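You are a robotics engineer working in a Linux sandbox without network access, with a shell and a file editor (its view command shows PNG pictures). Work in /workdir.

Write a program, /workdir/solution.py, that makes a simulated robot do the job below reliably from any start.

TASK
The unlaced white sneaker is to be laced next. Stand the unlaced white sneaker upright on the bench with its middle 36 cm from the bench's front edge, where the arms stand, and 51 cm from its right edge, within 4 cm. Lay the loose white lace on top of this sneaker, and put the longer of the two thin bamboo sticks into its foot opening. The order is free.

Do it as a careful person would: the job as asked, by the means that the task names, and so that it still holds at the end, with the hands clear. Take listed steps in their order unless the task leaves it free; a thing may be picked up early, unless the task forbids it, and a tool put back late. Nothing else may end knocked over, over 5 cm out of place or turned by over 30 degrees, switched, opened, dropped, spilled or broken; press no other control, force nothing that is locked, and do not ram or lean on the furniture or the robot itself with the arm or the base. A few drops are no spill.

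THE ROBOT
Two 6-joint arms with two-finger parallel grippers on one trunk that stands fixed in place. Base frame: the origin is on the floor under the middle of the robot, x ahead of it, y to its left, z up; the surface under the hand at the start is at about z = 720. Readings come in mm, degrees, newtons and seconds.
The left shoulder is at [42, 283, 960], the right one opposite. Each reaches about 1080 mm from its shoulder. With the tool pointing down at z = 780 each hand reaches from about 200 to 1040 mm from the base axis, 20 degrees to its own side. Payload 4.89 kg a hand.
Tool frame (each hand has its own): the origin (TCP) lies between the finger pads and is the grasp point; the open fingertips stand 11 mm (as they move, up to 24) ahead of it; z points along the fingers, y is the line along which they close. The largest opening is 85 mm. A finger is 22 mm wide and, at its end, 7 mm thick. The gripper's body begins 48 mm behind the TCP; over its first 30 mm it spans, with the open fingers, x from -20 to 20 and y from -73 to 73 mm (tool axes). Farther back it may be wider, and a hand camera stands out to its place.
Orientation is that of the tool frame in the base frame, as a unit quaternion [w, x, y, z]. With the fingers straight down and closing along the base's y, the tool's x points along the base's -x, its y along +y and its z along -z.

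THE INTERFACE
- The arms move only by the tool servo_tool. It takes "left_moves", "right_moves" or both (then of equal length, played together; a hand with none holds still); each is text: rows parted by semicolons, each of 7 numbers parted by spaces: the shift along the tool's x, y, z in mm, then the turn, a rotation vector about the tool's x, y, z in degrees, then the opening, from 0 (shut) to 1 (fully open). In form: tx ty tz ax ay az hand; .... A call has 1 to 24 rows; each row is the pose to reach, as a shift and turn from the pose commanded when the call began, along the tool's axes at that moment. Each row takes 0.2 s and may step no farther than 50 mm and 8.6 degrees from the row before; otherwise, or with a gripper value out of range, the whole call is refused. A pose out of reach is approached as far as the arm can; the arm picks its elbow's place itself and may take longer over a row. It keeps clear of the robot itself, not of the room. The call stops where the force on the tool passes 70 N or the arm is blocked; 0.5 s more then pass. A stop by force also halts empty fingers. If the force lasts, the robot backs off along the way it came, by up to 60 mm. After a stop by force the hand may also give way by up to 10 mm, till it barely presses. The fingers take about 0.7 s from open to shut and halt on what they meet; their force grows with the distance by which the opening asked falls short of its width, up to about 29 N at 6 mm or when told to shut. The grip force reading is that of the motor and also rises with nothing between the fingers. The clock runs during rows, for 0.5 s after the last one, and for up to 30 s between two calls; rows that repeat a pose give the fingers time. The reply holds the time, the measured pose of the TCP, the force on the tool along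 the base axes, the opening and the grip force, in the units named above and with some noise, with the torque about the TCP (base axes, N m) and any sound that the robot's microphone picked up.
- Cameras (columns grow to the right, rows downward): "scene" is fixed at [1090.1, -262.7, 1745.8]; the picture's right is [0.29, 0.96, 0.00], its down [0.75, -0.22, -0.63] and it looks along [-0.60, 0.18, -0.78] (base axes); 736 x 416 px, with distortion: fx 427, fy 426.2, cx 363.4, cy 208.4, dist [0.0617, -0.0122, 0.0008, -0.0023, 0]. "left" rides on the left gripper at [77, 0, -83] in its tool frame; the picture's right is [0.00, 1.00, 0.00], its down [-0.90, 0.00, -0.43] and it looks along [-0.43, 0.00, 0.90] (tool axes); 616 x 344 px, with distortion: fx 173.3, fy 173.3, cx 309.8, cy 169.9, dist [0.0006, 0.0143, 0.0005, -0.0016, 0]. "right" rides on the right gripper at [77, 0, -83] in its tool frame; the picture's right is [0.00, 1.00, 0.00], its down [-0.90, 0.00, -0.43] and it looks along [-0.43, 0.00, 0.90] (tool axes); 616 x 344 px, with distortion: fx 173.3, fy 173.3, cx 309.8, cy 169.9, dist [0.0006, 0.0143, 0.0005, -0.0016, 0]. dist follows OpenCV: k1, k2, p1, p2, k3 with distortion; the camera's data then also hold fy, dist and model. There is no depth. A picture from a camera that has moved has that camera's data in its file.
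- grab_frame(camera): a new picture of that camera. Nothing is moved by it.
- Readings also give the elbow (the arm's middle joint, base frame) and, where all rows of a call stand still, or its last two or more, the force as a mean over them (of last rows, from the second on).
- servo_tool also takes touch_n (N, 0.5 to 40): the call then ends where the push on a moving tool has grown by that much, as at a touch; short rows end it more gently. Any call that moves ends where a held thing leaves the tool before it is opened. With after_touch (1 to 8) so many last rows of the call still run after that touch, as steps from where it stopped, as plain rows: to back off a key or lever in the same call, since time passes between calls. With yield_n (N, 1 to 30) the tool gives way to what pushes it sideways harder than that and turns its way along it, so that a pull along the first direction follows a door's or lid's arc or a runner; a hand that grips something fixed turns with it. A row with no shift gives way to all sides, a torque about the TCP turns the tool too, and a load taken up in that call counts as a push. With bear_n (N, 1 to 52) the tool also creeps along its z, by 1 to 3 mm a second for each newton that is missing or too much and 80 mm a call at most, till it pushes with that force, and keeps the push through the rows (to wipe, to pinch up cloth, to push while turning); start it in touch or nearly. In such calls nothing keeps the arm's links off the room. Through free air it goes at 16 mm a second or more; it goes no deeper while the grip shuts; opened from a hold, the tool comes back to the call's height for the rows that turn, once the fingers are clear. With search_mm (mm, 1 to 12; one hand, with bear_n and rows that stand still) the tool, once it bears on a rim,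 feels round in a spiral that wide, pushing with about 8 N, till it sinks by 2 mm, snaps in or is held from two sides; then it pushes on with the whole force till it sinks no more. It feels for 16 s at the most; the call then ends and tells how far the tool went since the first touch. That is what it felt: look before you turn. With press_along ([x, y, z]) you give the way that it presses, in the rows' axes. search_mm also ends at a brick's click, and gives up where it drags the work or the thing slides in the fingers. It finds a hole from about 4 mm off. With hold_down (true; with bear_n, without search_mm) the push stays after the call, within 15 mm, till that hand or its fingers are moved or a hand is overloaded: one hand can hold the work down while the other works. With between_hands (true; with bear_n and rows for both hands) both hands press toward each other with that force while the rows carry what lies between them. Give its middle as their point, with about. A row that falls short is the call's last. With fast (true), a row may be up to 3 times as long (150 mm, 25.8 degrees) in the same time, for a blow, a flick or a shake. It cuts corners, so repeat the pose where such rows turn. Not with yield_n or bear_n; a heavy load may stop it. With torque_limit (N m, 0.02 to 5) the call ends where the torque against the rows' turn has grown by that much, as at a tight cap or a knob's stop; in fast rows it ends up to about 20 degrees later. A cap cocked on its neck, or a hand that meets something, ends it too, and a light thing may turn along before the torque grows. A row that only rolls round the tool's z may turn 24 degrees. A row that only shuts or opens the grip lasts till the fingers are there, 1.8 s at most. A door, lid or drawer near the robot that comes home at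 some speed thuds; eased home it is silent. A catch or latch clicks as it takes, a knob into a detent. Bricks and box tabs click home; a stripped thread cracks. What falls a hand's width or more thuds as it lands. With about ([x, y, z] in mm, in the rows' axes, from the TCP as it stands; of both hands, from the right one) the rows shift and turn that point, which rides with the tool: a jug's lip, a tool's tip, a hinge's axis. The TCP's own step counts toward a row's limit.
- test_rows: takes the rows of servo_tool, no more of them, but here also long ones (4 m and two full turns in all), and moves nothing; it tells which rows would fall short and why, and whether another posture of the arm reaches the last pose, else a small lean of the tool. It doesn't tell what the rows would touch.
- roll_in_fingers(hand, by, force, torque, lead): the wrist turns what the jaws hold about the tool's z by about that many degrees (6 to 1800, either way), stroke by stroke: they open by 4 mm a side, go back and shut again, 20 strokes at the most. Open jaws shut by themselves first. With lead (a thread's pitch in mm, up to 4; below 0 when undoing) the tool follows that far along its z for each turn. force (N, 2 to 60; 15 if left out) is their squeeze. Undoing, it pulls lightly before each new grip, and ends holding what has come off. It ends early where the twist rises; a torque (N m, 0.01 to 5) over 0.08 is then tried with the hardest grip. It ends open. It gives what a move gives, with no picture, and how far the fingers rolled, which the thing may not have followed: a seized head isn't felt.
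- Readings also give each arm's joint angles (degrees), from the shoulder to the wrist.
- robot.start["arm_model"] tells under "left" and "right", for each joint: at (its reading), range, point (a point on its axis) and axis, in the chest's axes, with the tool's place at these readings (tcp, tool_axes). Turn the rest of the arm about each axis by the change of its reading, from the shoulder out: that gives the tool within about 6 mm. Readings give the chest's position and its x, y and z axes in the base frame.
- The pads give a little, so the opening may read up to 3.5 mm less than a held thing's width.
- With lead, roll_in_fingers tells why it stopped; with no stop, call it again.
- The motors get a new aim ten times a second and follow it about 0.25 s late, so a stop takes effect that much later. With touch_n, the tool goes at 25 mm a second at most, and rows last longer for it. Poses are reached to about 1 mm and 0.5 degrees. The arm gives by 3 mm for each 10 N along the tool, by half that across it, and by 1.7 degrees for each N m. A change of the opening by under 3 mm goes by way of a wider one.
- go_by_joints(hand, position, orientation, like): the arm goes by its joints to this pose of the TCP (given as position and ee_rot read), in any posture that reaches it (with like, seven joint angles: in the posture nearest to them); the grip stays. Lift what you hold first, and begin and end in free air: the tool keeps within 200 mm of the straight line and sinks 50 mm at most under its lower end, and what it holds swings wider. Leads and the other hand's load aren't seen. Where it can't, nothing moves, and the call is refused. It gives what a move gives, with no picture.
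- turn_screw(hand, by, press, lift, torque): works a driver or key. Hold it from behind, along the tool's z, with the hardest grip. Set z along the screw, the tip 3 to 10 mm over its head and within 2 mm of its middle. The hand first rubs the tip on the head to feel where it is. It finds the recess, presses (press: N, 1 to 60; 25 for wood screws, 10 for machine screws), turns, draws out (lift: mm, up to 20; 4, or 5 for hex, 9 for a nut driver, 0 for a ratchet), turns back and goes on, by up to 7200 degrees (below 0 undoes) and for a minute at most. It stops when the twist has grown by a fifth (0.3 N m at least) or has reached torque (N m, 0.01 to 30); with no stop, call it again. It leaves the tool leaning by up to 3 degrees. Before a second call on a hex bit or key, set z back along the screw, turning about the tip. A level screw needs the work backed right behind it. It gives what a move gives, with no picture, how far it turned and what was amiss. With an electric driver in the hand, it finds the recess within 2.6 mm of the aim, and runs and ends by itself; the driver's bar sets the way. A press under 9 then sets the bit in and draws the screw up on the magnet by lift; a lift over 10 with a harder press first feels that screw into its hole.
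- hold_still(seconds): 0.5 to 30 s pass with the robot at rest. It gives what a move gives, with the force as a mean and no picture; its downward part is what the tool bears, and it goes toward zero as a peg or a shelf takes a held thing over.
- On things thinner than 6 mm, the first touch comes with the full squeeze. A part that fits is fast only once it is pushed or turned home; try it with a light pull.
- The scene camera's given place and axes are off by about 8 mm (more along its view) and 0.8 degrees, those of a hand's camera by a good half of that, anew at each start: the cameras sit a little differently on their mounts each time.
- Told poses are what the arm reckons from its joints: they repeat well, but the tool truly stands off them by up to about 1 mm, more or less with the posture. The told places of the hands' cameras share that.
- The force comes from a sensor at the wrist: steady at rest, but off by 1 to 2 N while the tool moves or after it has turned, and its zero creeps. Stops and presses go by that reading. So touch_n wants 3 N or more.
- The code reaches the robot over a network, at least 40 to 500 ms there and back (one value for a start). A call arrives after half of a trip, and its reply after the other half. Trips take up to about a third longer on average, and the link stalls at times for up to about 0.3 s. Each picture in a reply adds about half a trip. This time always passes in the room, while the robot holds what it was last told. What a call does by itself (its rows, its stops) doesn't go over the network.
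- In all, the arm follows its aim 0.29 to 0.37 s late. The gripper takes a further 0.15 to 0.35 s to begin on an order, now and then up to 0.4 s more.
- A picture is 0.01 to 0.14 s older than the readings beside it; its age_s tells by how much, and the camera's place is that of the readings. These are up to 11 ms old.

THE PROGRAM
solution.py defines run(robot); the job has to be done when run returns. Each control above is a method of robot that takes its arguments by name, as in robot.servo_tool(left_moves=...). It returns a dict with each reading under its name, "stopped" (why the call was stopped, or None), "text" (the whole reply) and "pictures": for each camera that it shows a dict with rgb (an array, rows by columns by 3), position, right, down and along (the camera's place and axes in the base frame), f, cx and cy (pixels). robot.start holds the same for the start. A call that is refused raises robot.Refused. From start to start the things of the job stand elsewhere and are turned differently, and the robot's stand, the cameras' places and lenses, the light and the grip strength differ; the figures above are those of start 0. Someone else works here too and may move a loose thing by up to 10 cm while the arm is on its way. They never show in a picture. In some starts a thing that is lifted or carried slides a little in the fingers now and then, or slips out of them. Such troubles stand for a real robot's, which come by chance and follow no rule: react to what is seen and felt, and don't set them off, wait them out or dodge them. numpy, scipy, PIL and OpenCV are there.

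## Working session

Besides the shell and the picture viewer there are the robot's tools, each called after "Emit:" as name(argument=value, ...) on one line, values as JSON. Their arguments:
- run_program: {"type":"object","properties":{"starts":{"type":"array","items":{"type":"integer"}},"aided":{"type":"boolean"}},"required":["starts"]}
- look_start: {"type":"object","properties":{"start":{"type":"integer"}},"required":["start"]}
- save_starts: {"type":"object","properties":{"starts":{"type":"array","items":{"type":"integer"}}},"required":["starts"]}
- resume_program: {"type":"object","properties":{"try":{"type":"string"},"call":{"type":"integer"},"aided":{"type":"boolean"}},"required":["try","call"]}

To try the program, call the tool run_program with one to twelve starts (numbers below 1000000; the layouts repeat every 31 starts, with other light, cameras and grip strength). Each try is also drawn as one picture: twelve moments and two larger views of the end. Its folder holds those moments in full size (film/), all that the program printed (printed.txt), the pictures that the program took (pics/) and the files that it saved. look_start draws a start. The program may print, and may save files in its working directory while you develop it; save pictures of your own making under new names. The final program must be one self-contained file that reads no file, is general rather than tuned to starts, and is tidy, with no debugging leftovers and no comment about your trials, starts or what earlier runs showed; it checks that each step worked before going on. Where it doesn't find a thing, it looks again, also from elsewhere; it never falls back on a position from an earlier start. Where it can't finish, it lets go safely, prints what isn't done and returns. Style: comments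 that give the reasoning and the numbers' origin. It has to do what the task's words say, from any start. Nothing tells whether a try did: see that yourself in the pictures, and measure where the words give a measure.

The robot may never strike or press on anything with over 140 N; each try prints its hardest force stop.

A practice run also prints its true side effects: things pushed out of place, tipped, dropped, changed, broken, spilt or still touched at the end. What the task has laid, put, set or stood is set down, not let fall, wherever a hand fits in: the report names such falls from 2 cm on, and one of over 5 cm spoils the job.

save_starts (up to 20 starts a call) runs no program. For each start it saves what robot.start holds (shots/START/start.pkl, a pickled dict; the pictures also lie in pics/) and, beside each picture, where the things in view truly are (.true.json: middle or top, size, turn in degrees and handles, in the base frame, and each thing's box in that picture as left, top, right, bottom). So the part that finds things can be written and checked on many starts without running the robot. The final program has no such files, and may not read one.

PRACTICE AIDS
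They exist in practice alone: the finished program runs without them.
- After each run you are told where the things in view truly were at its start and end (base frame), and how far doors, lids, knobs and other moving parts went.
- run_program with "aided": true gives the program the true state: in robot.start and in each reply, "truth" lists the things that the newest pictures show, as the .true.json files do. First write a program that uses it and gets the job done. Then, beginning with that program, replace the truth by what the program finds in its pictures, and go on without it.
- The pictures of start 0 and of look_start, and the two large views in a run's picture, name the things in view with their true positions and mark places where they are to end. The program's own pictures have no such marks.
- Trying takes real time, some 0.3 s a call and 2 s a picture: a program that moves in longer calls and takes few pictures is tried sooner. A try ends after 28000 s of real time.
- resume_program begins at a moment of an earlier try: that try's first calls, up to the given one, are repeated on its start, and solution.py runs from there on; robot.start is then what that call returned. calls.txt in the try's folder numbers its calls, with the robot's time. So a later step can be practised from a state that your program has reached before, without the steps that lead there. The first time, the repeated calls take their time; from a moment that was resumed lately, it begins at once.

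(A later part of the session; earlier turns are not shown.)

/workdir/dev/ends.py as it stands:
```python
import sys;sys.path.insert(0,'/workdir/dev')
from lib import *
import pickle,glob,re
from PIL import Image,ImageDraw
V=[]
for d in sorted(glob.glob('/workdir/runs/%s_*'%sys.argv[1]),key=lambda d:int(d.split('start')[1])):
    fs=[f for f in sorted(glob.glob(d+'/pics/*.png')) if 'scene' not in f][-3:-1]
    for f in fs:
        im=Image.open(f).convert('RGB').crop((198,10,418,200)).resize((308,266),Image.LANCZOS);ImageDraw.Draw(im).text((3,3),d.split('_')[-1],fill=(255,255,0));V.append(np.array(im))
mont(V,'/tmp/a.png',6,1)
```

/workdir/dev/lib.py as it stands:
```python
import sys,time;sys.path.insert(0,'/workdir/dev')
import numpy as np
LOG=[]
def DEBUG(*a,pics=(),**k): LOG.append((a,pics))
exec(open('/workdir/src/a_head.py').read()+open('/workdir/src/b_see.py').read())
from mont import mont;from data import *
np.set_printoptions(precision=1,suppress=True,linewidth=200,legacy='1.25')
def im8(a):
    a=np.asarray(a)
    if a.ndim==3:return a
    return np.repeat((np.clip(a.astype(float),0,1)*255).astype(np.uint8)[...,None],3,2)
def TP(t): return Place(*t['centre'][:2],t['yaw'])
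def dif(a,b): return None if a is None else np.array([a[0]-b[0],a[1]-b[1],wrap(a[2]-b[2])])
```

View /tmp/a.png

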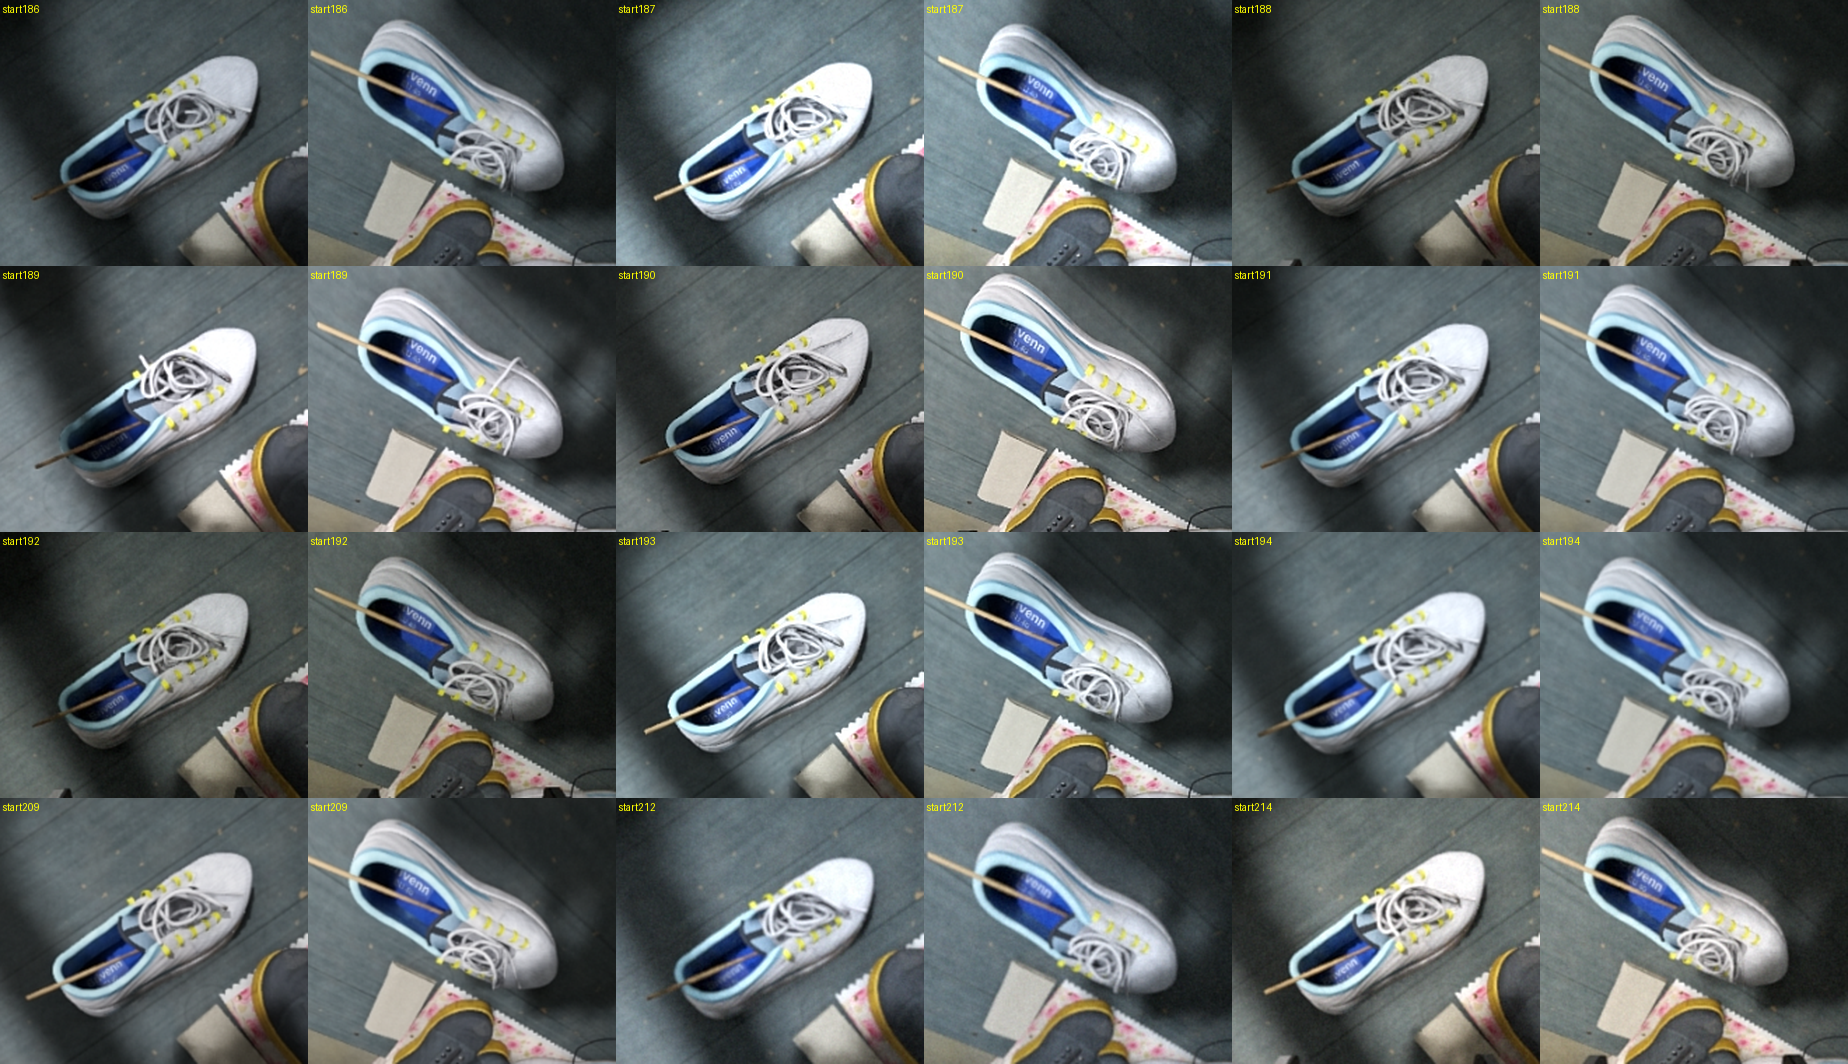

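Emit:
run_program(starts=[195,196,197,198,199,200,201,202,203,204,205,207])

```text
start 195: the program ran to its end; ended at 218 s after 109 calls; force stops 0; side effects: none; picture: runs/039_start195/film.png
truly, at the start (base frame, mm): unlaced white sneaker middle [344.0, 171.0, 773.0], turned 138.0 degrees; workbench top [535.0, -20.0, 720.0], turned -90.0 degrees; white lace middle [351.0, -257.0, 727.0]; bamboo lacing stick middle [570.0, 125.0, 722.0], turned 65.0 degrees; shoe cleaner spray trigger middle [510.0, -531.0, 900.0], turned to -0.0 degrees (shut 0.0, open 20.0); cream polishing rag middle [722.0, -133.0, 726.0], its own corners [[643.0, -107.0, 723.0], [645.0, -108.0, 729.0], [794.0, -96.0, 729.0], [792.0, -94.0, 723.0]], 55% lying open; striped lace middle [679.0, 297.0, 750.0]; sponge middle [550.0, -450.0, 736.0]; white sneaker middle [691.0, 245.0, 773.0], turned -54.0 degrees; brown dusting brush middle [705.0, -385.0, 737.0], turned -2.0 degrees; black canvas shoe middle [757.0, -31.0, 764.0], turned 169.0 degrees
truly, at the end (base frame, mm): unlaced white sneaker middle [523.0, -119.0, 773.0], turned 90.0 degrees; workbench top [535.0, -20.0, 720.0], turned -90.0 degrees; white lace middle [526.0, -92.0, 803.0]; bamboo lacing stick middle [526.0, -191.0, 792.0], turned 91.0 degrees; cream polishing rag middle [722.0, -133.0, 726.0], its own corners [[643.0, -107.0, 723.0], [645.0, -108.0, 729.0], [794.0, -96.0, 729.0], [792.0, -94.0, 723.0]], 55% lying open; black canvas shoe middle [757.0, -31.0, 764.0], turned 169.0 degrees; shoe cleaner spray trigger middle [510.0, -531.0, 900.0], turned to -0.0 degrees (shut 0.0, open 20.0)
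truly, parts that move: shoe cleaner spray trigger turns from 0 (shut) to 20 (open) degrees: -0 at the start, -0 to -0 on the way, -0 at the end
Moving the sneaker.
Putting the stick in.
Laying the lace.
Done: the sneaker stands at its place, with the stick in it and the lace on top.
rounds 4

start 196: the program ran to its end; ended at 239 s after 134 calls; force stops 0; side effects: none; picture: runs/039_start196/film.png
truly, at the start (base frame, mm): unlaced white sneaker middle [322.0, 104.0, 773.0], turned -90.0 degrees; workbench top [635.0, -20.0, 720.0], turned -90.0 degrees; white lace middle [451.0, -257.0, 727.0]; bamboo lacing stick middle [670.0, 125.0, 722.0], turned 65.0 degrees; striped lace middle [779.0, 297.0, 750.0]; white sneaker middle [791.0, 245.0, 773.0], turned -54.0 degrees; shoe cleaner spray trigger middle [609.0, -531.0, 900.0], turned to -0.0 degrees (shut 0.0, open 20.0)
truly, at the end (base frame, mm): unlaced white sneaker middle [631.0, -118.0, 773.0], turned 89.0 degrees; workbench top [635.0, -20.0, 720.0], turned -90.0 degrees; white lace middle [644.0, -97.0, 802.0]; bamboo lacing stick middle [632.0, -190.0, 792.0], turned 90.0 degrees; cream polishing rag middle [822.0, -133.0, 726.0], its own corners [[743.0, -107.0, 723.0], [745.0, -108.0, 729.0], [894.0, -97.0, 729.0], [892.0, -94.0, 723.0]], 55% lying open; black canvas shoe middle [857.0, -32.0, 764.0], turned 169.0 degrees; shoe cleaner spray trigger middle [609.0, -531.0, 900.0], turned to -0.0 degrees (shut 0.0, open 20.0)
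truly, parts that move: shoe cleaner spray trigger turns from 0 (shut) to 20 (open) degrees: -0 at the start, -0 to -0 on the way, -0 at the end
Moving the sneaker.
Moving the sneaker.
Putting the stick in.
Laying the lace.
Done: the sneaker stands at its place, with the stick in it and the lace on top.
rounds 5

start 197: the program ran to its end; ended at 204 s after 119 calls; force stops 0; side effects: none; picture: runs/039_start197/film.png
truly, at the start (base frame, mm): unlaced white sneaker middle [318.0, 111.0, 773.0], turned 87.0 degrees; workbench top [485.0, -20.0, 720.0], turned -90.0 degrees; white lace middle [301.0, -257.0, 727.0]; bamboo lacing stick middle [520.0, 125.0, 722.0], turned 65.0 degrees; white sneaker middle [641.0, 245.0, 773.0], turned -54.0 degrees; striped lace middle [629.0, 297.0, 750.0]; shoe cleaner spray trigger middle [459.0, -531.0, 900.0], turned to -0.0 degrees (shut 0.0, open 20.0); cream polishing rag middle [672.0, -133.0, 726.0], its own corners [[593.0, -107.0, 723.0], [595.0, -108.0, 729.0], [744.0, -97.0, 729.0], [742.0, -94.0, 723.0]], 55% lying open; brown dusting brush middle [655.0, -385.0, 737.0], turned -2.0 degrees; black canvas shoe middle [707.0, -32.0, 764.0], turned 169.0 degrees
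truly, at the end (base frame, mm): unlaced white sneaker middle [470.0, -120.0, 773.0], turned 90.0 degrees; workbench top [485.0, -20.0, 720.0], turned -90.0 degrees; white lace middle [475.0, -94.0, 802.0]; bamboo lacing stick middle [475.0, -195.0, 793.0], turned 91.0 degrees; cream polishing rag middle [672.0, -133.0, 726.0], its own corners [[593.0, -107.0, 723.0], [595.0, -108.0, 729.0], [744.0, -97.0, 729.0], [742.0, -94.0, 723.0]], 55% lying open; black canvas shoe middle [707.0, -32.0, 764.0], turned 169.0 degrees; shoe cleaner spray trigger middle [459.0, -531.0, 900.0], turned to -0.0 degrees (shut 0.0, open 20.0)
truly, parts that move: shoe cleaner spray trigger turns from 0 (shut) to 20 (open) degrees: -0 at the start, -0 to -0 on the way, -0 at the end
Moving the sneaker.
It slipped out of the fingers.
Moving the sneaker.
It slipped out of the fingers.
Putting the stick in.
Laying the lace.
Done: the sneaker stands at its place, with the stick in it and the lace on top.
rounds 5

start 198: the program ran to its end; ended at 307 s after 162 calls; force stops 0; side effects: none; picture: runs/039_start198/film.png
truly, at the start (base frame, mm): unlaced white sneaker middle [410.0, 218.0, 773.0], turned -135.0 degrees; workbench top [585.0, 30.0, 720.0], turned -90.0 degrees; white lace middle [401.0, -207.0, 727.0]; bamboo lacing stick middle [620.0, 175.0, 722.0], turned 65.0 degrees; cream polishing rag middle [772.0, -83.0, 726.0], its own corners [[693.0, -57.0, 723.0], [695.0, -58.0, 729.0], [844.0, -47.0, 729.0], [842.0, -44.0, 723.0]], 55% lying open; black canvas shoe middle [807.0, 18.0, 764.0], turned 169.0 degrees; shoe cleaner spray trigger middle [559.0, -481.0, 900.0], turned to -0.0 degrees (shut 0.0, open 20.0); striped lace middle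 [729.0, 347.0, 750.0]; white sneaker middle [741.0, 295.0, 773.0], turned -54.0 degrees; sponge middle [600.0, -400.0, 736.0]; brown dusting brush middle [755.0, -335.0, 737.0], turned -2.0 degrees
truly, at the end (base frame, mm): unlaced white sneaker middle [582.0, -62.0, 773.0], turned 91.0 degrees; white lace middle [586.0, -38.0, 805.0]; bamboo lacing stick middle [585.0, -136.0, 793.0], turned -89.0 degrees; cream polishing rag middle [772.0, -83.0, 726.0], its own corners [[693.0, -57.0, 723.0], [695.0, -58.0, 729.0], [844.0, -47.0, 729.0], [842.0, -44.0, 723.0]], 55% lying open; black canvas shoe middle [807.0, 18.0, 764.0], turned 169.0 degrees; shoe cleaner spray trigger middle [559.0, -481.0, 900.0], turned to -0.0 degrees (shut 0.0, open 20.0)
truly, parts that move: shoe cleaner spray trigger turns from 0 (shut) to 20 (open) degrees: -0 at the start, -0 to -0 on the way, -0 at the end
Moving the sneaker.
It slipped out of the fingers.
Moving the sneaker.
Putting the stick in.
It slipped out of the fingers.
Putting the stick in.
Laying the lace.
Done: the sneaker stands at its place, with the stick in it and the lace on top.
rounds 6

start 199: the program ran to its end; ended at 235 s after 120 calls; force stops 0; side effects: none; picture: runs/039_start199/film.png
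truly, at the start (base frame, mm): unlaced white sneaker middle [242.0, 34.0, 773.0], turned 87.0 degrees; workbench top [535.0, -20.0, 720.0], turned -90.0 degrees; white lace middle [351.0, -257.0, 727.0]; bamboo lacing stick middle [570.0, 125.0, 722.0], turned 65.0 degrees; shoe cleaner spray trigger middle [509.0, -531.0, 900.0], turned to -0.0 degrees (shut 0.0, open 20.0); sponge middle [550.0, -450.0, 736.0]; brown dusting brush middle [705.0, -385.0, 737.0], turned -2.0 degrees; shoe cleaner spray middle [520.0, -560.0, 832.0], turned -70.0 degrees; cream polishing rag middle [722.0, -133.0, 726.0], its own corners [[643.0, -107.0, 723.0], [645.0, -108.0, 729.0], [794.0, -97.0, 729.0], [792.0, -94.0, 723.0]], 55% lying open; pale buffing brush middle [645.0, -510.0, 737.0], turned -95.0 degrees; white sneaker middle [691.0, 245.0, 773.0], turned -54.0 degrees; black polishing brush middle [720.0, -515.0, 737.0], turned -86.0 degrees; striped lace middle [679.0, 297.0, 750.0]
truly, at the end (base frame, mm): unlaced white sneaker middle [535.0, -116.0, 773.0], turned 90.0 degrees; workbench top [535.0, -20.0, 720.0], turned -90.0 degrees; white lace middle [540.0, -92.0, 803.0]; bamboo lacing stick middle [535.0, -189.0, 792.0], turned 90.0 degrees; cream polishing rag middle [722.0, -133.0, 726.0], its own corners [[643.0, -107.0, 723.0], [645.0, -108.0, 729.0], [794.0, -97.0, 729.0], [792.0, -94.0, 723.0]], 55% lying open; black canvas shoe middle [757.0, -32.0, 764.0], turned 169.0 degrees; shoe cleaner spray trigger middle [509.0, -531.0, 900.0], turned to -0.0 degrees (shut 0.0, open 20.0)
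truly, parts that move: shoe cleaner spray trigger turns from 0 (shut) to 20 (open) degrees: -0 at the start, -0 to -0 on the way, -0 at the end
Moving the sneaker.
It slipped out of the fingers.
Moving the sneaker.
Putting the stick in.
Laying the lace.
Done: the sneaker stands at its place, with the stick in it and the lace on top.
rounds 5

start 200: the program ran to its end; ended at 198 s after 120 calls; force stops 0; side effects: none; picture: runs/039_start200/film.png
truly, at the start (base frame, mm): unlaced white sneaker middle [339.0, 28.0, 773.0], turned -139.0 degrees; workbench top [535.0, -20.0, 720.0], turned -90.0 degrees; white lace middle [351.0, -257.0, 727.0]; bamboo lacing stick middle [570.0, 125.0, 722.0], turned 65.0 degrees; shoe cleaner spray trigger middle [509.0, -531.0, 900.0], turned to -0.0 degrees (shut 0.0, open 20.0); sponge middle [550.0, -450.0, 736.0]; brown dusting brush middle [705.0, -385.0, 737.0], turned -2.0 degrees; white sneaker middle [691.0, 245.0, 773.0], turned -54.0 degrees; striped lace middle [679.0, 297.0, 750.0]; shoe cleaner spray middle [520.0, -560.0, 832.0], turned -70.0 degrees; cream polishing rag middle [722.0, -133.0, 726.0], its own corners [[643.0, -107.0, 723.0], [645.0, -108.0, 729.0], [794.0, -97.0, 729.0], [792.0, -94.0, 723.0]], 55% lying open; pale buffing brush middle [645.0, -510.0, 737.0], turned -95.0 degrees
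truly, at the end (base frame, mm): unlaced white sneaker middle [528.0, -116.0, 773.0], turned 90.0 degrees; workbench top [535.0, -20.0, 720.0], turned -90.0 degrees; white lace middle [527.0, -102.0, 803.0]; bamboo lacing stick middle [530.0, -191.0, 793.0], turned 90.0 degrees; cream polishing rag middle [722.0, -133.0, 726.0], its own corners [[643.0, -107.0, 723.0], [645.0, -108.0, 729.0], [794.0, -97.0, 729.0], [792.0, -94.0, 723.0]], 55% lying open; black canvas shoe middle [757.0, -32.0, 764.0], turned 169.0 degrees; shoe cleaner spray trigger middle [509.0, -531.0, 900.0], turned to -0.0 degrees (shut 0.0, open 20.0)
truly, parts that move: shoe cleaner spray trigger turns from 0 (shut) to 20 (open) degrees: -0 at the start, -0 to -0 on the way, -0 at the end
Moving the sneaker.
Moving the sneaker.
Putting the stick in.
Laying the lace.
Done: the sneaker stands at its place, with the stick in it and the lace on top.
rounds 5

start 201: the program ran to its end; ended at 230 s after 123 calls; force stops 0; side effects: none; picture: runs/039_start201/film.png
truly, at the start (base frame, mm): unlaced white sneaker middle [299.0, 78.0, 773.0], turned 46.0 degrees; workbench top [535.0, -20.0, 720.0], turned -90.0 degrees; white lace middle [351.0, -257.0, 727.0]; bamboo lacing stick middle [570.0, 125.0, 722.0], turned 65.0 degrees; shoe cleaner spray trigger middle [509.0, -531.0, 900.0], turned to -0.0 degrees (shut 0.0, open 20.0); cream polishing rag middle [722.0, -133.0, 726.0], its own corners [[643.0, -107.0, 723.0], [645.0, -108.0, 729.0], [794.0, -97.0, 729.0], [792.0, -94.0, 723.0]], 55% lying open; sponge middle [550.0, -450.0, 736.0]; white sneaker middle [691.0, 245.0, 773.0], turned -54.0 degrees; brown dusting brush middle [705.0, -385.0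, 737.0], turned -2.0 degrees; striped lace middle [679.0, 297.0, 750.0]; black canvas shoe middle [757.0, -32.0, 764.0], turned 169.0 degrees; shoe cleaner spray middle [520.0, -560.0, 832.0], turned -70.0 degrees
truly, at the end (base frame, mm): unlaced white sneaker middle [529.0, -113.0, 773.0], turned 90.0 degrees; workbench top [535.0, -20.0, 720.0], turned -90.0 degrees; white lace middle [534.0, -90.0, 803.0]; bamboo lacing stick middle [531.0, -185.0, 792.0], turned 90.0 degrees; cream polishing rag middle [722.0, -133.0, 726.0], its own corners [[643.0, -107.0, 723.0], [645.0, -108.0, 729.0], [794.0, -97.0, 729.0], [792.0, -94.0, 723.0]], 55% lying open; black canvas shoe middle [757.0, -32.0, 764.0], turned 169.0 degrees; shoe cleaner spray trigger middle [509.0, -531.0, 900.0], turned to -0.0 degrees (shut 0.0, open 20.0)
truly, parts that move: shoe cleaner spray trigger turns from 0 (shut) to 20 (open) degrees: -0 at the start, -0 to -0 on the way, -0 at the end
Moving the sneaker.
It slipped out of the fingers.
Moving the sneaker.
Putting the stick in.
Laying the lace.
Done: the sneaker stands at its place, with the stick in it and the lace on top.
rounds 5

start 202: the program ran to its end; ended at 244 s after 141 calls; force stops 0; side effects: none; picture: runs/039_start202/film.png
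truly, at the start (base frame, mm): unlaced white sneaker middle [378.0, 158.0, 773.0], turned 130.0 degrees; workbench top [535.0, 30.0, 720.0], turned -90.0 degrees; white lace middle [351.0, -207.0, 727.0]; bamboo lacing stick middle [570.0, 175.0, 722.0], turned 65.0 degrees; shoe cleaner spray trigger middle [509.0, -481.0, 900.0], turned to -0.0 degrees (shut 0.0, open 20.0); brown dusting brush middle [705.0, -335.0, 737.0], turned -2.0 degrees; cream polishing rag middle [722.0, -83.0, 726.0], its own corners [[643.0, -57.0, 723.0], [645.0, -58.0, 729.0], [794.0, -47.0, 729.0], [792.0, -44.0, 723.0]], 55% lying open; sponge middle [550.0, -400.0, 736.0]; black canvas shoe middle [757.0, 18.0, 764.0], turned 169.0 degrees; shoe cleaner spray middle [520.0, -510.0, 832.0], turned -70.0 degrees; pale buffing brush middle [645.0, -460.0, 737.0], turned -95.0 degrees; striped lace middle [679.0, 347.0, 750.0]; white sneaker middle [691.0, 295.0, 773.0], turned -54.0 degrees; lid of the black polish middle [815.0, -400.0, 735.0], turned -90.0 degrees; black polishing brush middle [720.0, -465.0, 737.0], turned -86.0 degrees
truly, at the end (base frame, mm): unlaced white sneaker middle [535.0, -67.0, 773.0], turned 90.0 degrees; workbench top [535.0, 30.0, 720.0], turned -90.0 degrees; white lace middle [539.0, -37.0, 803.0]; bamboo lacing stick middle [534.0, -141.0, 792.0], turned 90.0 degrees; cream polishing rag middle [722.0, -83.0, 726.0], its own corners [[643.0, -57.0, 723.0], [645.0, -58.0, 729.0], [794.0, -47.0, 729.0], [792.0, -44.0, 723.0]], 55% lying open; black canvas shoe middle [757.0, 18.0, 764.0], turned 169.0 degrees; shoe cleaner spray trigger middle [509.0, -481.0, 900.0], turned to -0.0 degrees (shut 0.0, open 20.0)
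truly, parts that move: shoe cleaner spray trigger turns from 0 (shut) to 20 (open) degrees: -0 at the start, -0 to -0 on the way, -0 at the end
Moving the sneaker.
It slipped out of the fingers.
Moving the sneaker.
Putting the stick in.
It slipped out of the fingers.
Putting the stick in.
Laying the lace.
Done: the sneaker stands at its place, with the stick in it and the lace on top.
rounds 6

start 203: the program ran to its end; ended at 188 s after 101 calls; force stops 0; side effects: none; picture: runs/039_start203/film.png
truly, at the start (base frame, mm): unlaced white sneaker middle [336.0, 35.0, 773.0], turned 179.0 degrees; workbench top [535.0, -70.0, 720.0], turned -90.0 degrees; white lace middle [351.0, -307.0, 727.0]; bamboo lacing stick middle [570.0, 75.0, 722.0], turned 65.0 degrees; shoe cleaner spray trigger middle [509.0, -581.0, 900.0], turned to -0.0 degrees (shut 0.0, open 20.0); white sneaker middle [691.0, 195.0, 773.0], turned -54.0 degrees; striped lace middle [679.0, 247.0, 750.0]; cream polishing rag middle [722.0, -183.0, 726.0], its own corners [[643.0, -157.0, 723.0], [645.0, -158.0, 729.0], [794.0, -147.0, 729.0], [792.0, -144.0, 723.0]], 55% lying open; brown dusting brush middle [705.0, -435.0, 737.0], turned -2.0 degrees; sponge middle [550.0, -500.0, 736.0]; black canvas shoe middle [757.0, -82.0, 764.0], turned 169.0 degrees; shoe cleaner spray middle [520.0, -610.0, 832.0], turned -70.0 degrees; pale buffing brush middle [645.0, -560.0, 737.0], turned -95.0 degrees
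truly, at the end (base frame, mm): unlaced white sneaker middle [532.0, -167.0, 773.0], turned 90.0 degrees; workbench top [535.0, -70.0, 720.0], turned -90.0 degrees; white lace middle [535.0, -144.0, 803.0]; bamboo lacing stick middle [533.0, -239.0, 792.0], turned 91.0 degrees; cream polishing rag middle [722.0, -183.0, 726.0], its own corners [[643.0, -157.0, 723.0], [645.0, -158.0, 729.0], [794.0, -147.0, 729.0], [792.0, -144.0, 723.0]], 55% lying open; black canvas shoe middle [757.0, -82.0, 764.0], turned 169.0 degrees; shoe cleaner spray trigger middle [509.0, -581.0, 900.0], turned to -0.0 degrees (shut 0.0, open 20.0)
truly, parts that move: shoe cleaner spray trigger turns from 0 (shut) to 20 (open) degrees: -0 at the start, -0 to -0 on the way, -0 at the end
Moving the sneaker.
Putting the stick in.
Laying the lace.
Done: the sneaker stands at its place, with the stick in it and the lace on top.
rounds 4

start 204: the program ran to its end; ended at 204 s after 103 calls; force stops 0; side effects: none; picture: runs/039_start204/film.png
truly, at the start (base frame, mm): unlaced white sneaker middle [386.0, 167.0, 773.0], turned -92.0 degrees; workbench top [535.0, -20.0, 720.0], turned -90.0 degrees; white lace middle [351.0, -257.0, 727.0]; bamboo lacing stick middle [570.0, 125.0, 722.0], turned 65.0 degrees; striped lace middle [679.0, 297.0, 750.0]; white sneaker middle [691.0, 245.0, 773.0], turned -54.0 degrees; beige skate shoe middle [950.0, 425.0, 867.0], turned 19.0 degrees; orange-heeled running shoe middle [991.0, 338.0, 849.0], turned 11.0 degrees; beige skate shoe middle [930.0, 457.0, 777.0], turned 13.0 degrees; blue palm brush middle [849.0, 232.0, 735.0], turned -65.0 degrees; orange-heeled running shoe middle [955.0, 372.0, 771.0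], turned 7.0 degrees; shoe cleaner spray trigger middle [509.0, -531.0, 900.0], turned to -0.0 degrees (shut 0.0, open 20.0); black lace middle [881.0, 161.0, 742.0]; cream polishing rag middle [722.0, -133.0, 726.0], its own corners [[643.0, -107.0, 723.0], [645.0, -108.0, 729.0], [794.0, -97.0, 729.0], [792.0, -94.0, 723.0]], 55% lying open; short bamboo stick middle [907.0, 230.0, 722.0], turned 84.0 degrees; black lace middle [887.0, 176.0, 730.0]
truly, at the end (base frame, mm): unlaced white sneaker middle [530.0, -121.0, 773.0], turned 90.0 degrees; workbench top [535.0, -20.0, 720.0], turned -90.0 degrees; white lace middle [536.0, -97.0, 804.0]; bamboo lacing stick middle [531.0, -192.0, 792.0], turned 90.0 degrees; cream polishing rag middle [722.0, -133.0, 726.0], its own corners [[643.0, -107.0, 723.0], [645.0, -108.0, 729.0], [794.0, -97.0, 729.0], [792.0, -94.0, 723.0]], 55% lying open; black canvas shoe middle [757.0, -32.0, 764.0], turned 169.0 degrees; shoe cleaner spray trigger middle [509.0, -531.0, 900.0], turned to -0.0 degrees (shut 0.0, open 20.0)
truly, parts that move: shoe cleaner spray trigger turns from 0 (shut) to 20 (open) degrees: -0 at the start, -0 to -0 on the way, -0 at the end
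Moving the sneaker.
Putting the stick in.
Laying the lace.
Done: the sneaker stands at its place, with the stick in it and the lace on top.
rounds 4

start 205: the program ran to its end; ended at 212 s after 109 calls; force stops 0; side effects: none; picture: runs/039_start205/film.png
truly, at the start (base frame, mm): unlaced white sneaker middle [311.0, 166.0, 773.0], turned -166.0 degrees; workbench top [485.0, -20.0, 720.0], turned -90.0 degrees; white lace middle [301.0, -258.0, 727.0]; bamboo lacing stick middle [520.0, 125.0, 722.0], turned 65.0 degrees; striped lace middle [628.0, 297.0, 750.0]; cream polishing rag middle [671.0, -133.0, 726.0], its own corners [[593.0, -107.0, 723.0], [595.0, -109.0, 729.0], [743.0, -97.0, 729.0], [741.0, -94.0, 723.0]], 55% lying open; white sneaker middle [640.0, 245.0, 773.0], turned -54.0 degrees; black canvas shoe middle [706.0, -32.0, 764.0], turned 169.0 degrees; shoe cleaner spray trigger middle [459.0, -531.0, 900.0], turned to -0.0 degrees (shut 0.0, open 20.0); brown dusting brush middle [655.0, -385.0, 737.0], turned -2.0 degrees; beige skate shoe middle [899.0, 425.0, 867.0], turned 19.0 degrees
truly, at the end (base frame, mm): unlaced white sneaker middle [483.0, -122.0, 773.0], turned 90.0 degrees; workbench top [485.0, -20.0, 720.0], turned -90.0 degrees; white lace middle [486.0, -98.0, 804.0]; bamboo lacing stick middle [484.0, -198.0, 793.0], turned 90.0 degrees; cream polishing rag middle [671.0, -133.0, 726.0], its own corners [[593.0, -107.0, 723.0], [595.0, -109.0, 729.0], [743.0, -97.0, 729.0], [741.0, -94.0, 723.0]], 55% lying open; black canvas shoe middle [706.0, -32.0, 764.0], turned 169.0 degrees; shoe cleaner spray trigger middle [459.0, -531.0, 900.0], turned to -0.0 degrees (shut 0.0,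 open 20.0)
truly, parts that move: shoe cleaner spray trigger turns from 0 (shut) to 20 (open) degrees: -0 at the start, -0 to -0 on the way, -0 at the end
Moving the sneaker.
Putting the stick in.
Laying the lace.
Done: the sneaker stands at its place, with the stick in it and the lace on top.
rounds 4

start 207: the program ran to its end; ended at 224 s after 116 calls; force stops 0; side effects: none; picture: runs/039_start207/film.png
truly, at the start (base frame, mm): unlaced white sneaker middle [340.0, 137.0, 773.0], turned -87.0 degrees; workbench top [485.0, -70.0, 720.0], turned -90.0 degrees; white lace middle [301.0, -307.0, 727.0]; bamboo lacing stick middle [520.0, 75.0, 722.0], turned 65.0 degrees; cream polishing rag middle [672.0, -183.0, 726.0], its own corners [[593.0, -157.0, 723.0], [595.0, -158.0, 729.0], [744.0, -146.0, 729.0], [742.0, -144.0, 723.0]], 55% lying open; black canvas shoe middle [707.0, -81.0, 764.0], turned 169.0 degrees; striped lace middle [629.0, 247.0, 750.0]; white sneaker middle [641.0, 195.0, 773.0], turned -54.0 degrees; shoe cleaner spray trigger middle [460.0, -581.0, 900.0], turned to -0.0 degrees (shut 0.0, open 20.0); brown dusting brush middle [655.0, -435.0, 737.0], turned -2.0 degrees
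truly, at the end (base frame, mm): unlaced white sneaker middle [475.0, -173.0, 773.0], turned 90.0 degrees; workbench top [485.0, -70.0, 720.0], turned -90.0 degrees; white lace middle [473.0, -161.0, 808.0]; bamboo lacing stick middle [479.0, -247.0, 793.0], turned 91.0 degrees; cream polishing rag middle [672.0, -183.0, 726.0], its own corners [[593.0, -157.0, 723.0], [595.0, -158.0, 729.0], [744.0, -146.0, 729.0], [742.0, -144.0, 723.0]], 55% lying open; black canvas shoe middle [707.0, -81.0, 764.0], turned 169.0 degrees; shoe cleaner spray trigger middle [460.0, -581.0, 900.0], turned to -0.0 degrees (shut 0.0, open 20.0)
truly, parts that move: shoe cleaner spray trigger turns from 0 (shut) to 20 (open) degrees: -0 at the start, -0 to -0 on the way, -0 at the end
Moving the sneaker.
Putting the stick in.
Laying the lace.
Done: the sneaker stands at its place, with the stick in it and the lace on top.
rounds 4
```

```bash
cd /workdir && python3 dev/ends.py 039; for n in 196 207; do echo == $n; grep -v '^cand\|^loops\|^IN\|PIC' runs/039_start$n/log.txt | sed -n '/^STATE.*\["the lace/,/^STATE/p' | cut -c1-130; done; grep -H 'left the tool' runs/03[89]_start*/log.txt | cut -c6-110
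```

```text
== 196
STATE Place(x=631.609, y=-118.229, yaw=90.006) ["the lace isn't on the sneaker"]
  r t175.8 [ 506.4   -7.1 1135.8] y-0 p0 w85.1 F[-2.8 -1.5  0.5] 
lace 0.457 4104.0
  r t178.8 [ 494.4 -259.4  985.3] y0 p-0 w85.1 F[-1.7 -1.3  0. ] 
lace 0.450 3936.0
GRIP 16.453 109.612 [ 447.7 -255.8  744. ] -30.0 0.0
  r t181.0 [ 447.4 -255.9  910.5] y-30 p0 w85.1 F[-1.  -1.1  0.6] 
  r t182.3 [ 448.1 -255.8  863.7] y-30 p0 w85.1 F[-0.9 -1.   0.6] 
lace 0.427 3524.0
GRIP 16.269 107.371 [ 450.  -256.4  744. ] -30.0 0.0
  r t184.0 [ 450.2 -256.1  863.9] y-30 p0 w85.1 F[-1.7 -1.   0.5] 
  r t189.7 [ 450.6 -256.8  744.1] y-30 p0 w85.1 F[0.7 0.3 0.7] 
lace 0.280 2424.0
COIL 1.811
  r t191.0 [ 449.7 -256.6  738.6] y-30 p0 w68.3 F[1.2 0.  1.5] 
  r t192.9 [ 450.6 -256.1  740.3] y-30 p0 w58.5 F[-0.6  2.5  5.3] 
  r t194.7 [ 450.9 -255.9  741.7] y-30 p-0 w49.3 F[1.5 3.  8.8] 
  r t195.8 [ 450.7 -256.   743.4] y-30 p-0 w40.0 F[ 3.3  3.4 10.6] 
  r t197.6 [ 449.9 -257.1  744.7] y-30 p-0 w30.8 F[3.1 2.7 8.1] 
  r t199.4 [ 449.2 -257.   745.6] y-30 p-0 w21.3 F[1.8 1.1 2.8] 
  r t201.2 [ 448.9 -256.   747.4] y-30 p0 w13.2 F[-0.5  0.1  2. ] 
  r t203.2 [ 449.4 -256.2  748.5] y-30 p0 w8.7 F[-0.3 -0.1  1.1] 
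  r t206.5 [ 448.3 -256.4  909.5] y-30 p0 w8.4 F[ 1.2 -0.2 -1.1] 
  r t209.5 [ 512.  -180.7  927.4] y-90 p0 w6.7 F[ 1.5  1.2 -0.9] 
TRACK Place(x=633.040, y=-118.638, yaw=89.684)
  r t213.0 [633.1 -86.  914.6] y-90 p-18 w6.4 F[ 2.1  0.3 -0.1] 
  r t215.5 [633.7 -86.4 849.6] y-90 p-18 w6.4 F[ 1.8 -0.1 -0.7] 
UNDER 5 5
  r t219.5 [634.1 -86.1 821.7] y-90 p-18 w6.4 F[0.4 0.5 1.6] stopped in row 16 (right hand): the force on the tool changed by as m
  r t220.9 [633.  -85.9 820.8] y-90 p-18 w6.4 F[-0.3  0.3  2.3] stopped in row 4 (right hand): the force on the tool changed by as
  r t222.1 [633.2 -86.  820.6] y-90 p-18 w6.4 F[0.6 1.  2.2] stopped in row 3 (right hand): the force on the tool changed by as mu
  r t223.2 [633.3 -85.9 822.4] y-90 p-18 w21.3 F[ 0.2 -0.2 -1. ] 
  r t224.4 [633.3 -85.9 822.4] y-90 p-18 w34.4 F[-0.1  0.1 -0.7] 
  r t225.5 [632.7 -87.1 822.6] y-90 p-18 w51.5 F[0.9 0.1 0.1] 
  r t226.7 [633.4 -85.2 822.5] y-90 p-18 w85.1 F[ 1.5 -0.4 -0.3] 
  r t229.4 [633.3 -85.3 910.3] y-90 p-18 w85.1 F[ 0.2  0.4 -0.5] 
  r t232.4 [ 744.4 -206.9  941.4] y-35 p27 w85.1 F[-0.8  1.   0.4] 
  r t235.9 [ 626.8 -132.9  992.5] y35 p-17 w85.1 F[-2.7 -0.5 -0.2] 
MEASURE [Place(x=631.658, y=-117.690, yaw=89.980), Place(x=631.356, y=-118.340, yaw=89.723)]
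ON [0.140, 0.151]
lace 0.066 196.0
lace 0.058 260.0
STATE Place(x=631.356, y=-118.340, yaw=89.723) []
== 207
STATE Place(x=475.066, y=-173.836, yaw=90.687) ["the lace isn't on the sneaker"]
  r t155.0 [ 349.9  -62.1 1134.7] y-0 p-0 w85.3 F[-4.2  5.2  4. ] 
lace 0.481 4032.0
  r t158.3 [ 344.2 -308.7  985.6] y0 p-0 w85.3 F[-3.5  4.3  3.3] 
lace 0.424 3688.0
GRIP 17.864 88.177 [ 303.1 -309.5  746. ] -30.0 15.0
  r t161.6 [ 330.3 -325.5  909.3] y-30 p15 w85.3 F[-4.1  6.   4.7] 
  r t163.1 [ 329.7 -324.3  862.6] y-30 p15 w85.3 F[-4.4  5.9  5. ] 
lace 0.382 2916.0
GRIP 18.192 90.119 [ 301.1 -309.2  746. ] -30.0 15.0
  r t165.8 [ 328.5 -325.2  861.5] y-30 p15 w85.3 F[-4.3  6.2  5. ] 
  r t171.7 [ 301.5 -309.4  745.7] y-30 p15 w85.3 F[-0.1  0.4  0.1] 
lace 0.277 2248.0
COIL 2.277
  r t173.4 [ 300.1 -308.2  740.5] y-30 p15 w68.3 F[-0.3 -0.3  3.6] 
  r t175.4 [ 301.  -307.8  742. ] y-30 p15 w61.6 F[0.6 1.6 5.4] 
  r t176.7 [ 301.  -308.8  743.7] y-30 p15 w52.9 F[2.1 2.  7.5] 
  r t178.8 [ 300.7 -308.9  745.2] y-30 p15 w43.2 F[ 1.4  3.5 11. ] 
  r t180.1 [ 300.8 -309.8  746.5] y-30 p14 w33.5 F[1.  3.2 8. ] 
  r t182.1 [ 301.3 -309.8  747.8] y-30 p15 w21.9 F[-0.1  1.7  4. ] 
  r t183.4 [ 301.1 -310.1  749.8] y-30 p15 w15.1 F[-0.3  0.4 -0.1] 
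  r t185.5 [ 301.2 -310.   751. ] y-30 p15 w8.1 F[-0.3  0.1 -0.4] 
  r t189.0 [ 301.8 -309.5  910.2] y-30 p15 w8.1 F[ 0.  -0.3 -0.3] 
  r t191.9 [ 355.9 -237.2  926.2] y-89 p-0 w7.3 F[-1.9  2.1  1.1] 
TRACK Place(x=475.483, y=-173.502, yaw=90.262)
  r t195.5 [ 475.5 -141.3  913.9] y-90 p-18 w7.6 F[-2.3  2.   0.9] 
  r t198.2 [ 475.2 -140.8  850.4] y-90 p-18 w7.6 F[-2.2  2.1  0.6] 
UNDER 5 5
  r t201.9 [ 475.4 -140.5  828. ] y-90 p-18 w7.6 F[0.5 1.  1.4] stopped in row 13 (right hand): the force on the tool changed by a
  r t203.3 [ 475.5 -140.3  826.7] y-90 p-18 w7.6 F[-0.2  1.4  2. ] stopped in row 4 (right hand): the force on the tool changed by
  r t204.8 [ 475.4 -140.4  826. ] y-90 p-18 w7.6 F[-0.1  1.7  2. ] stopped in row 4 (right hand): the force on the tool changed by
  r t206.1 [ 475.4 -140.7  827.4] y-90 p-18 w21.6 F[ 0.   0.  -0.2] 
  r t208.2 [ 475.3 -140.7  828.6] y-90 p-18 w33.5 F[ 0.1 -0.1 -0.5] 
  r t209.5 [ 475.3 -140.4  827.5] y-90 p-18 w50.8 F[ 0.   0.2 -0.4] 
  r t210.8 [ 475.4 -140.3  828.4] y-90 p-18 w85.3 F[ 0.2  0.  -0.3] 
  r t213.7 [ 475.2 -140.6  909.8] y-90 p-18 w85.3 F[ 0.2  0.1 -0.6] 
  r t216.8 [ 586.4 -261.2  940.6] y-35 p27 w85.3 F[ 1.6 -1.8 -0.5] 
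  r t220.6 [ 470.4 -187.1  992.8] y35 p-17 w85.3 F[ 3.8 -3.5 -3.2] 
MEASURE [Place(x=474.383, y=-173.752, yaw=90.665), Place(x=475.798, y=-173.973, yaw=90.988)]
ON [0.231, 0.208]
lace 0.070 220.0
lace 0.071 288.0
STATE Place(x=475.798, y=-173.973, yaw=90.988) []
038_start186/log.txt:  r t41.1 [355.4 -62.4 822.9] y30 p-0 w69.1 F[-1.   3.1  2.2] stopped in row 11 (rig
038_start186/log.txt:  r t43.8 [356.5 -63.2 817.1] y30 p-0 w69.1 F[ 1.1 -0.2 -0.1] stopped in row 4 (righ
038_start186/log.txt:  r t117.2 [546.7  75.4 823.3] y65 p-0 w0.0 F[ 0.   0.  -0.3] stopped in row 8 (righ
038_start192/log.txt:  r t87.8 [387.3 -37.3 924.4] y86 p-0 w0.0 F[-0.8 -0.5  1.3] stopped in row 9 (right
038_start192/log.txt:  r t121.0 [397.1  76.3 855.5] y-89 p0 w0.0 F[-0.2 -0.4  0.2] stopped in row 10 (rig
038_start209/log.txt:  l t79.9 [416.7  31.5 821.9] y-92 p0 w66.3 F[ 0.   0.2 -0.3] stopped in row 10 (lef
039_start197/log.txt:  r t39.8 [331.8 -51.5 822.6] y-92 p0 w66.0 F[-0.1  0.5 -1. ] stopped in row 9 (righ
039_start197/log.txt:  r t73.6 [ 476.2 -167.3  822.4] y-90 p0 w66.3 F[-2.1 -0.3  1. ] stopped in row 7 (r
039_start198/log.txt:  l t56.2 [542.9 -81.1 823.2] y-90 p0 w66.0 F[-3.5 -6.  -0.9] stopped in row 9 (left
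039_start198/log.txt:  l t159.6 [462.   -3.2 928.2] y91 p0 w0.0 F[ 0.8  0.8 -0.3] stopped in row 1 (left 
039_start199/log.txt:  r t45.8 [374.2 -84.  822.3] y-93 p-0 w65.6 F[ 0.1  0.  -0.5] stopped in row 9 (rig
039_start201/log.txt:  r t47.1 [ 476.1 -123.6  823.9] y90 p-0 w68.8 F[-2.8  0.1 -0.2] stopped in row 8 (r
039_start202/log.txt:  r t40.5 [414.2  -9.2 822.1] y-50 p0 w66.5 F[-0.3  0.5 -0.9] stopped in row 8 (righ
039_start202/log.txt:  r t117.2 [416.7  -5.1 927.6] y90 p0 w0.0 F[-0.7 -0.5 -1.7] stopped in row 10 (righ
```

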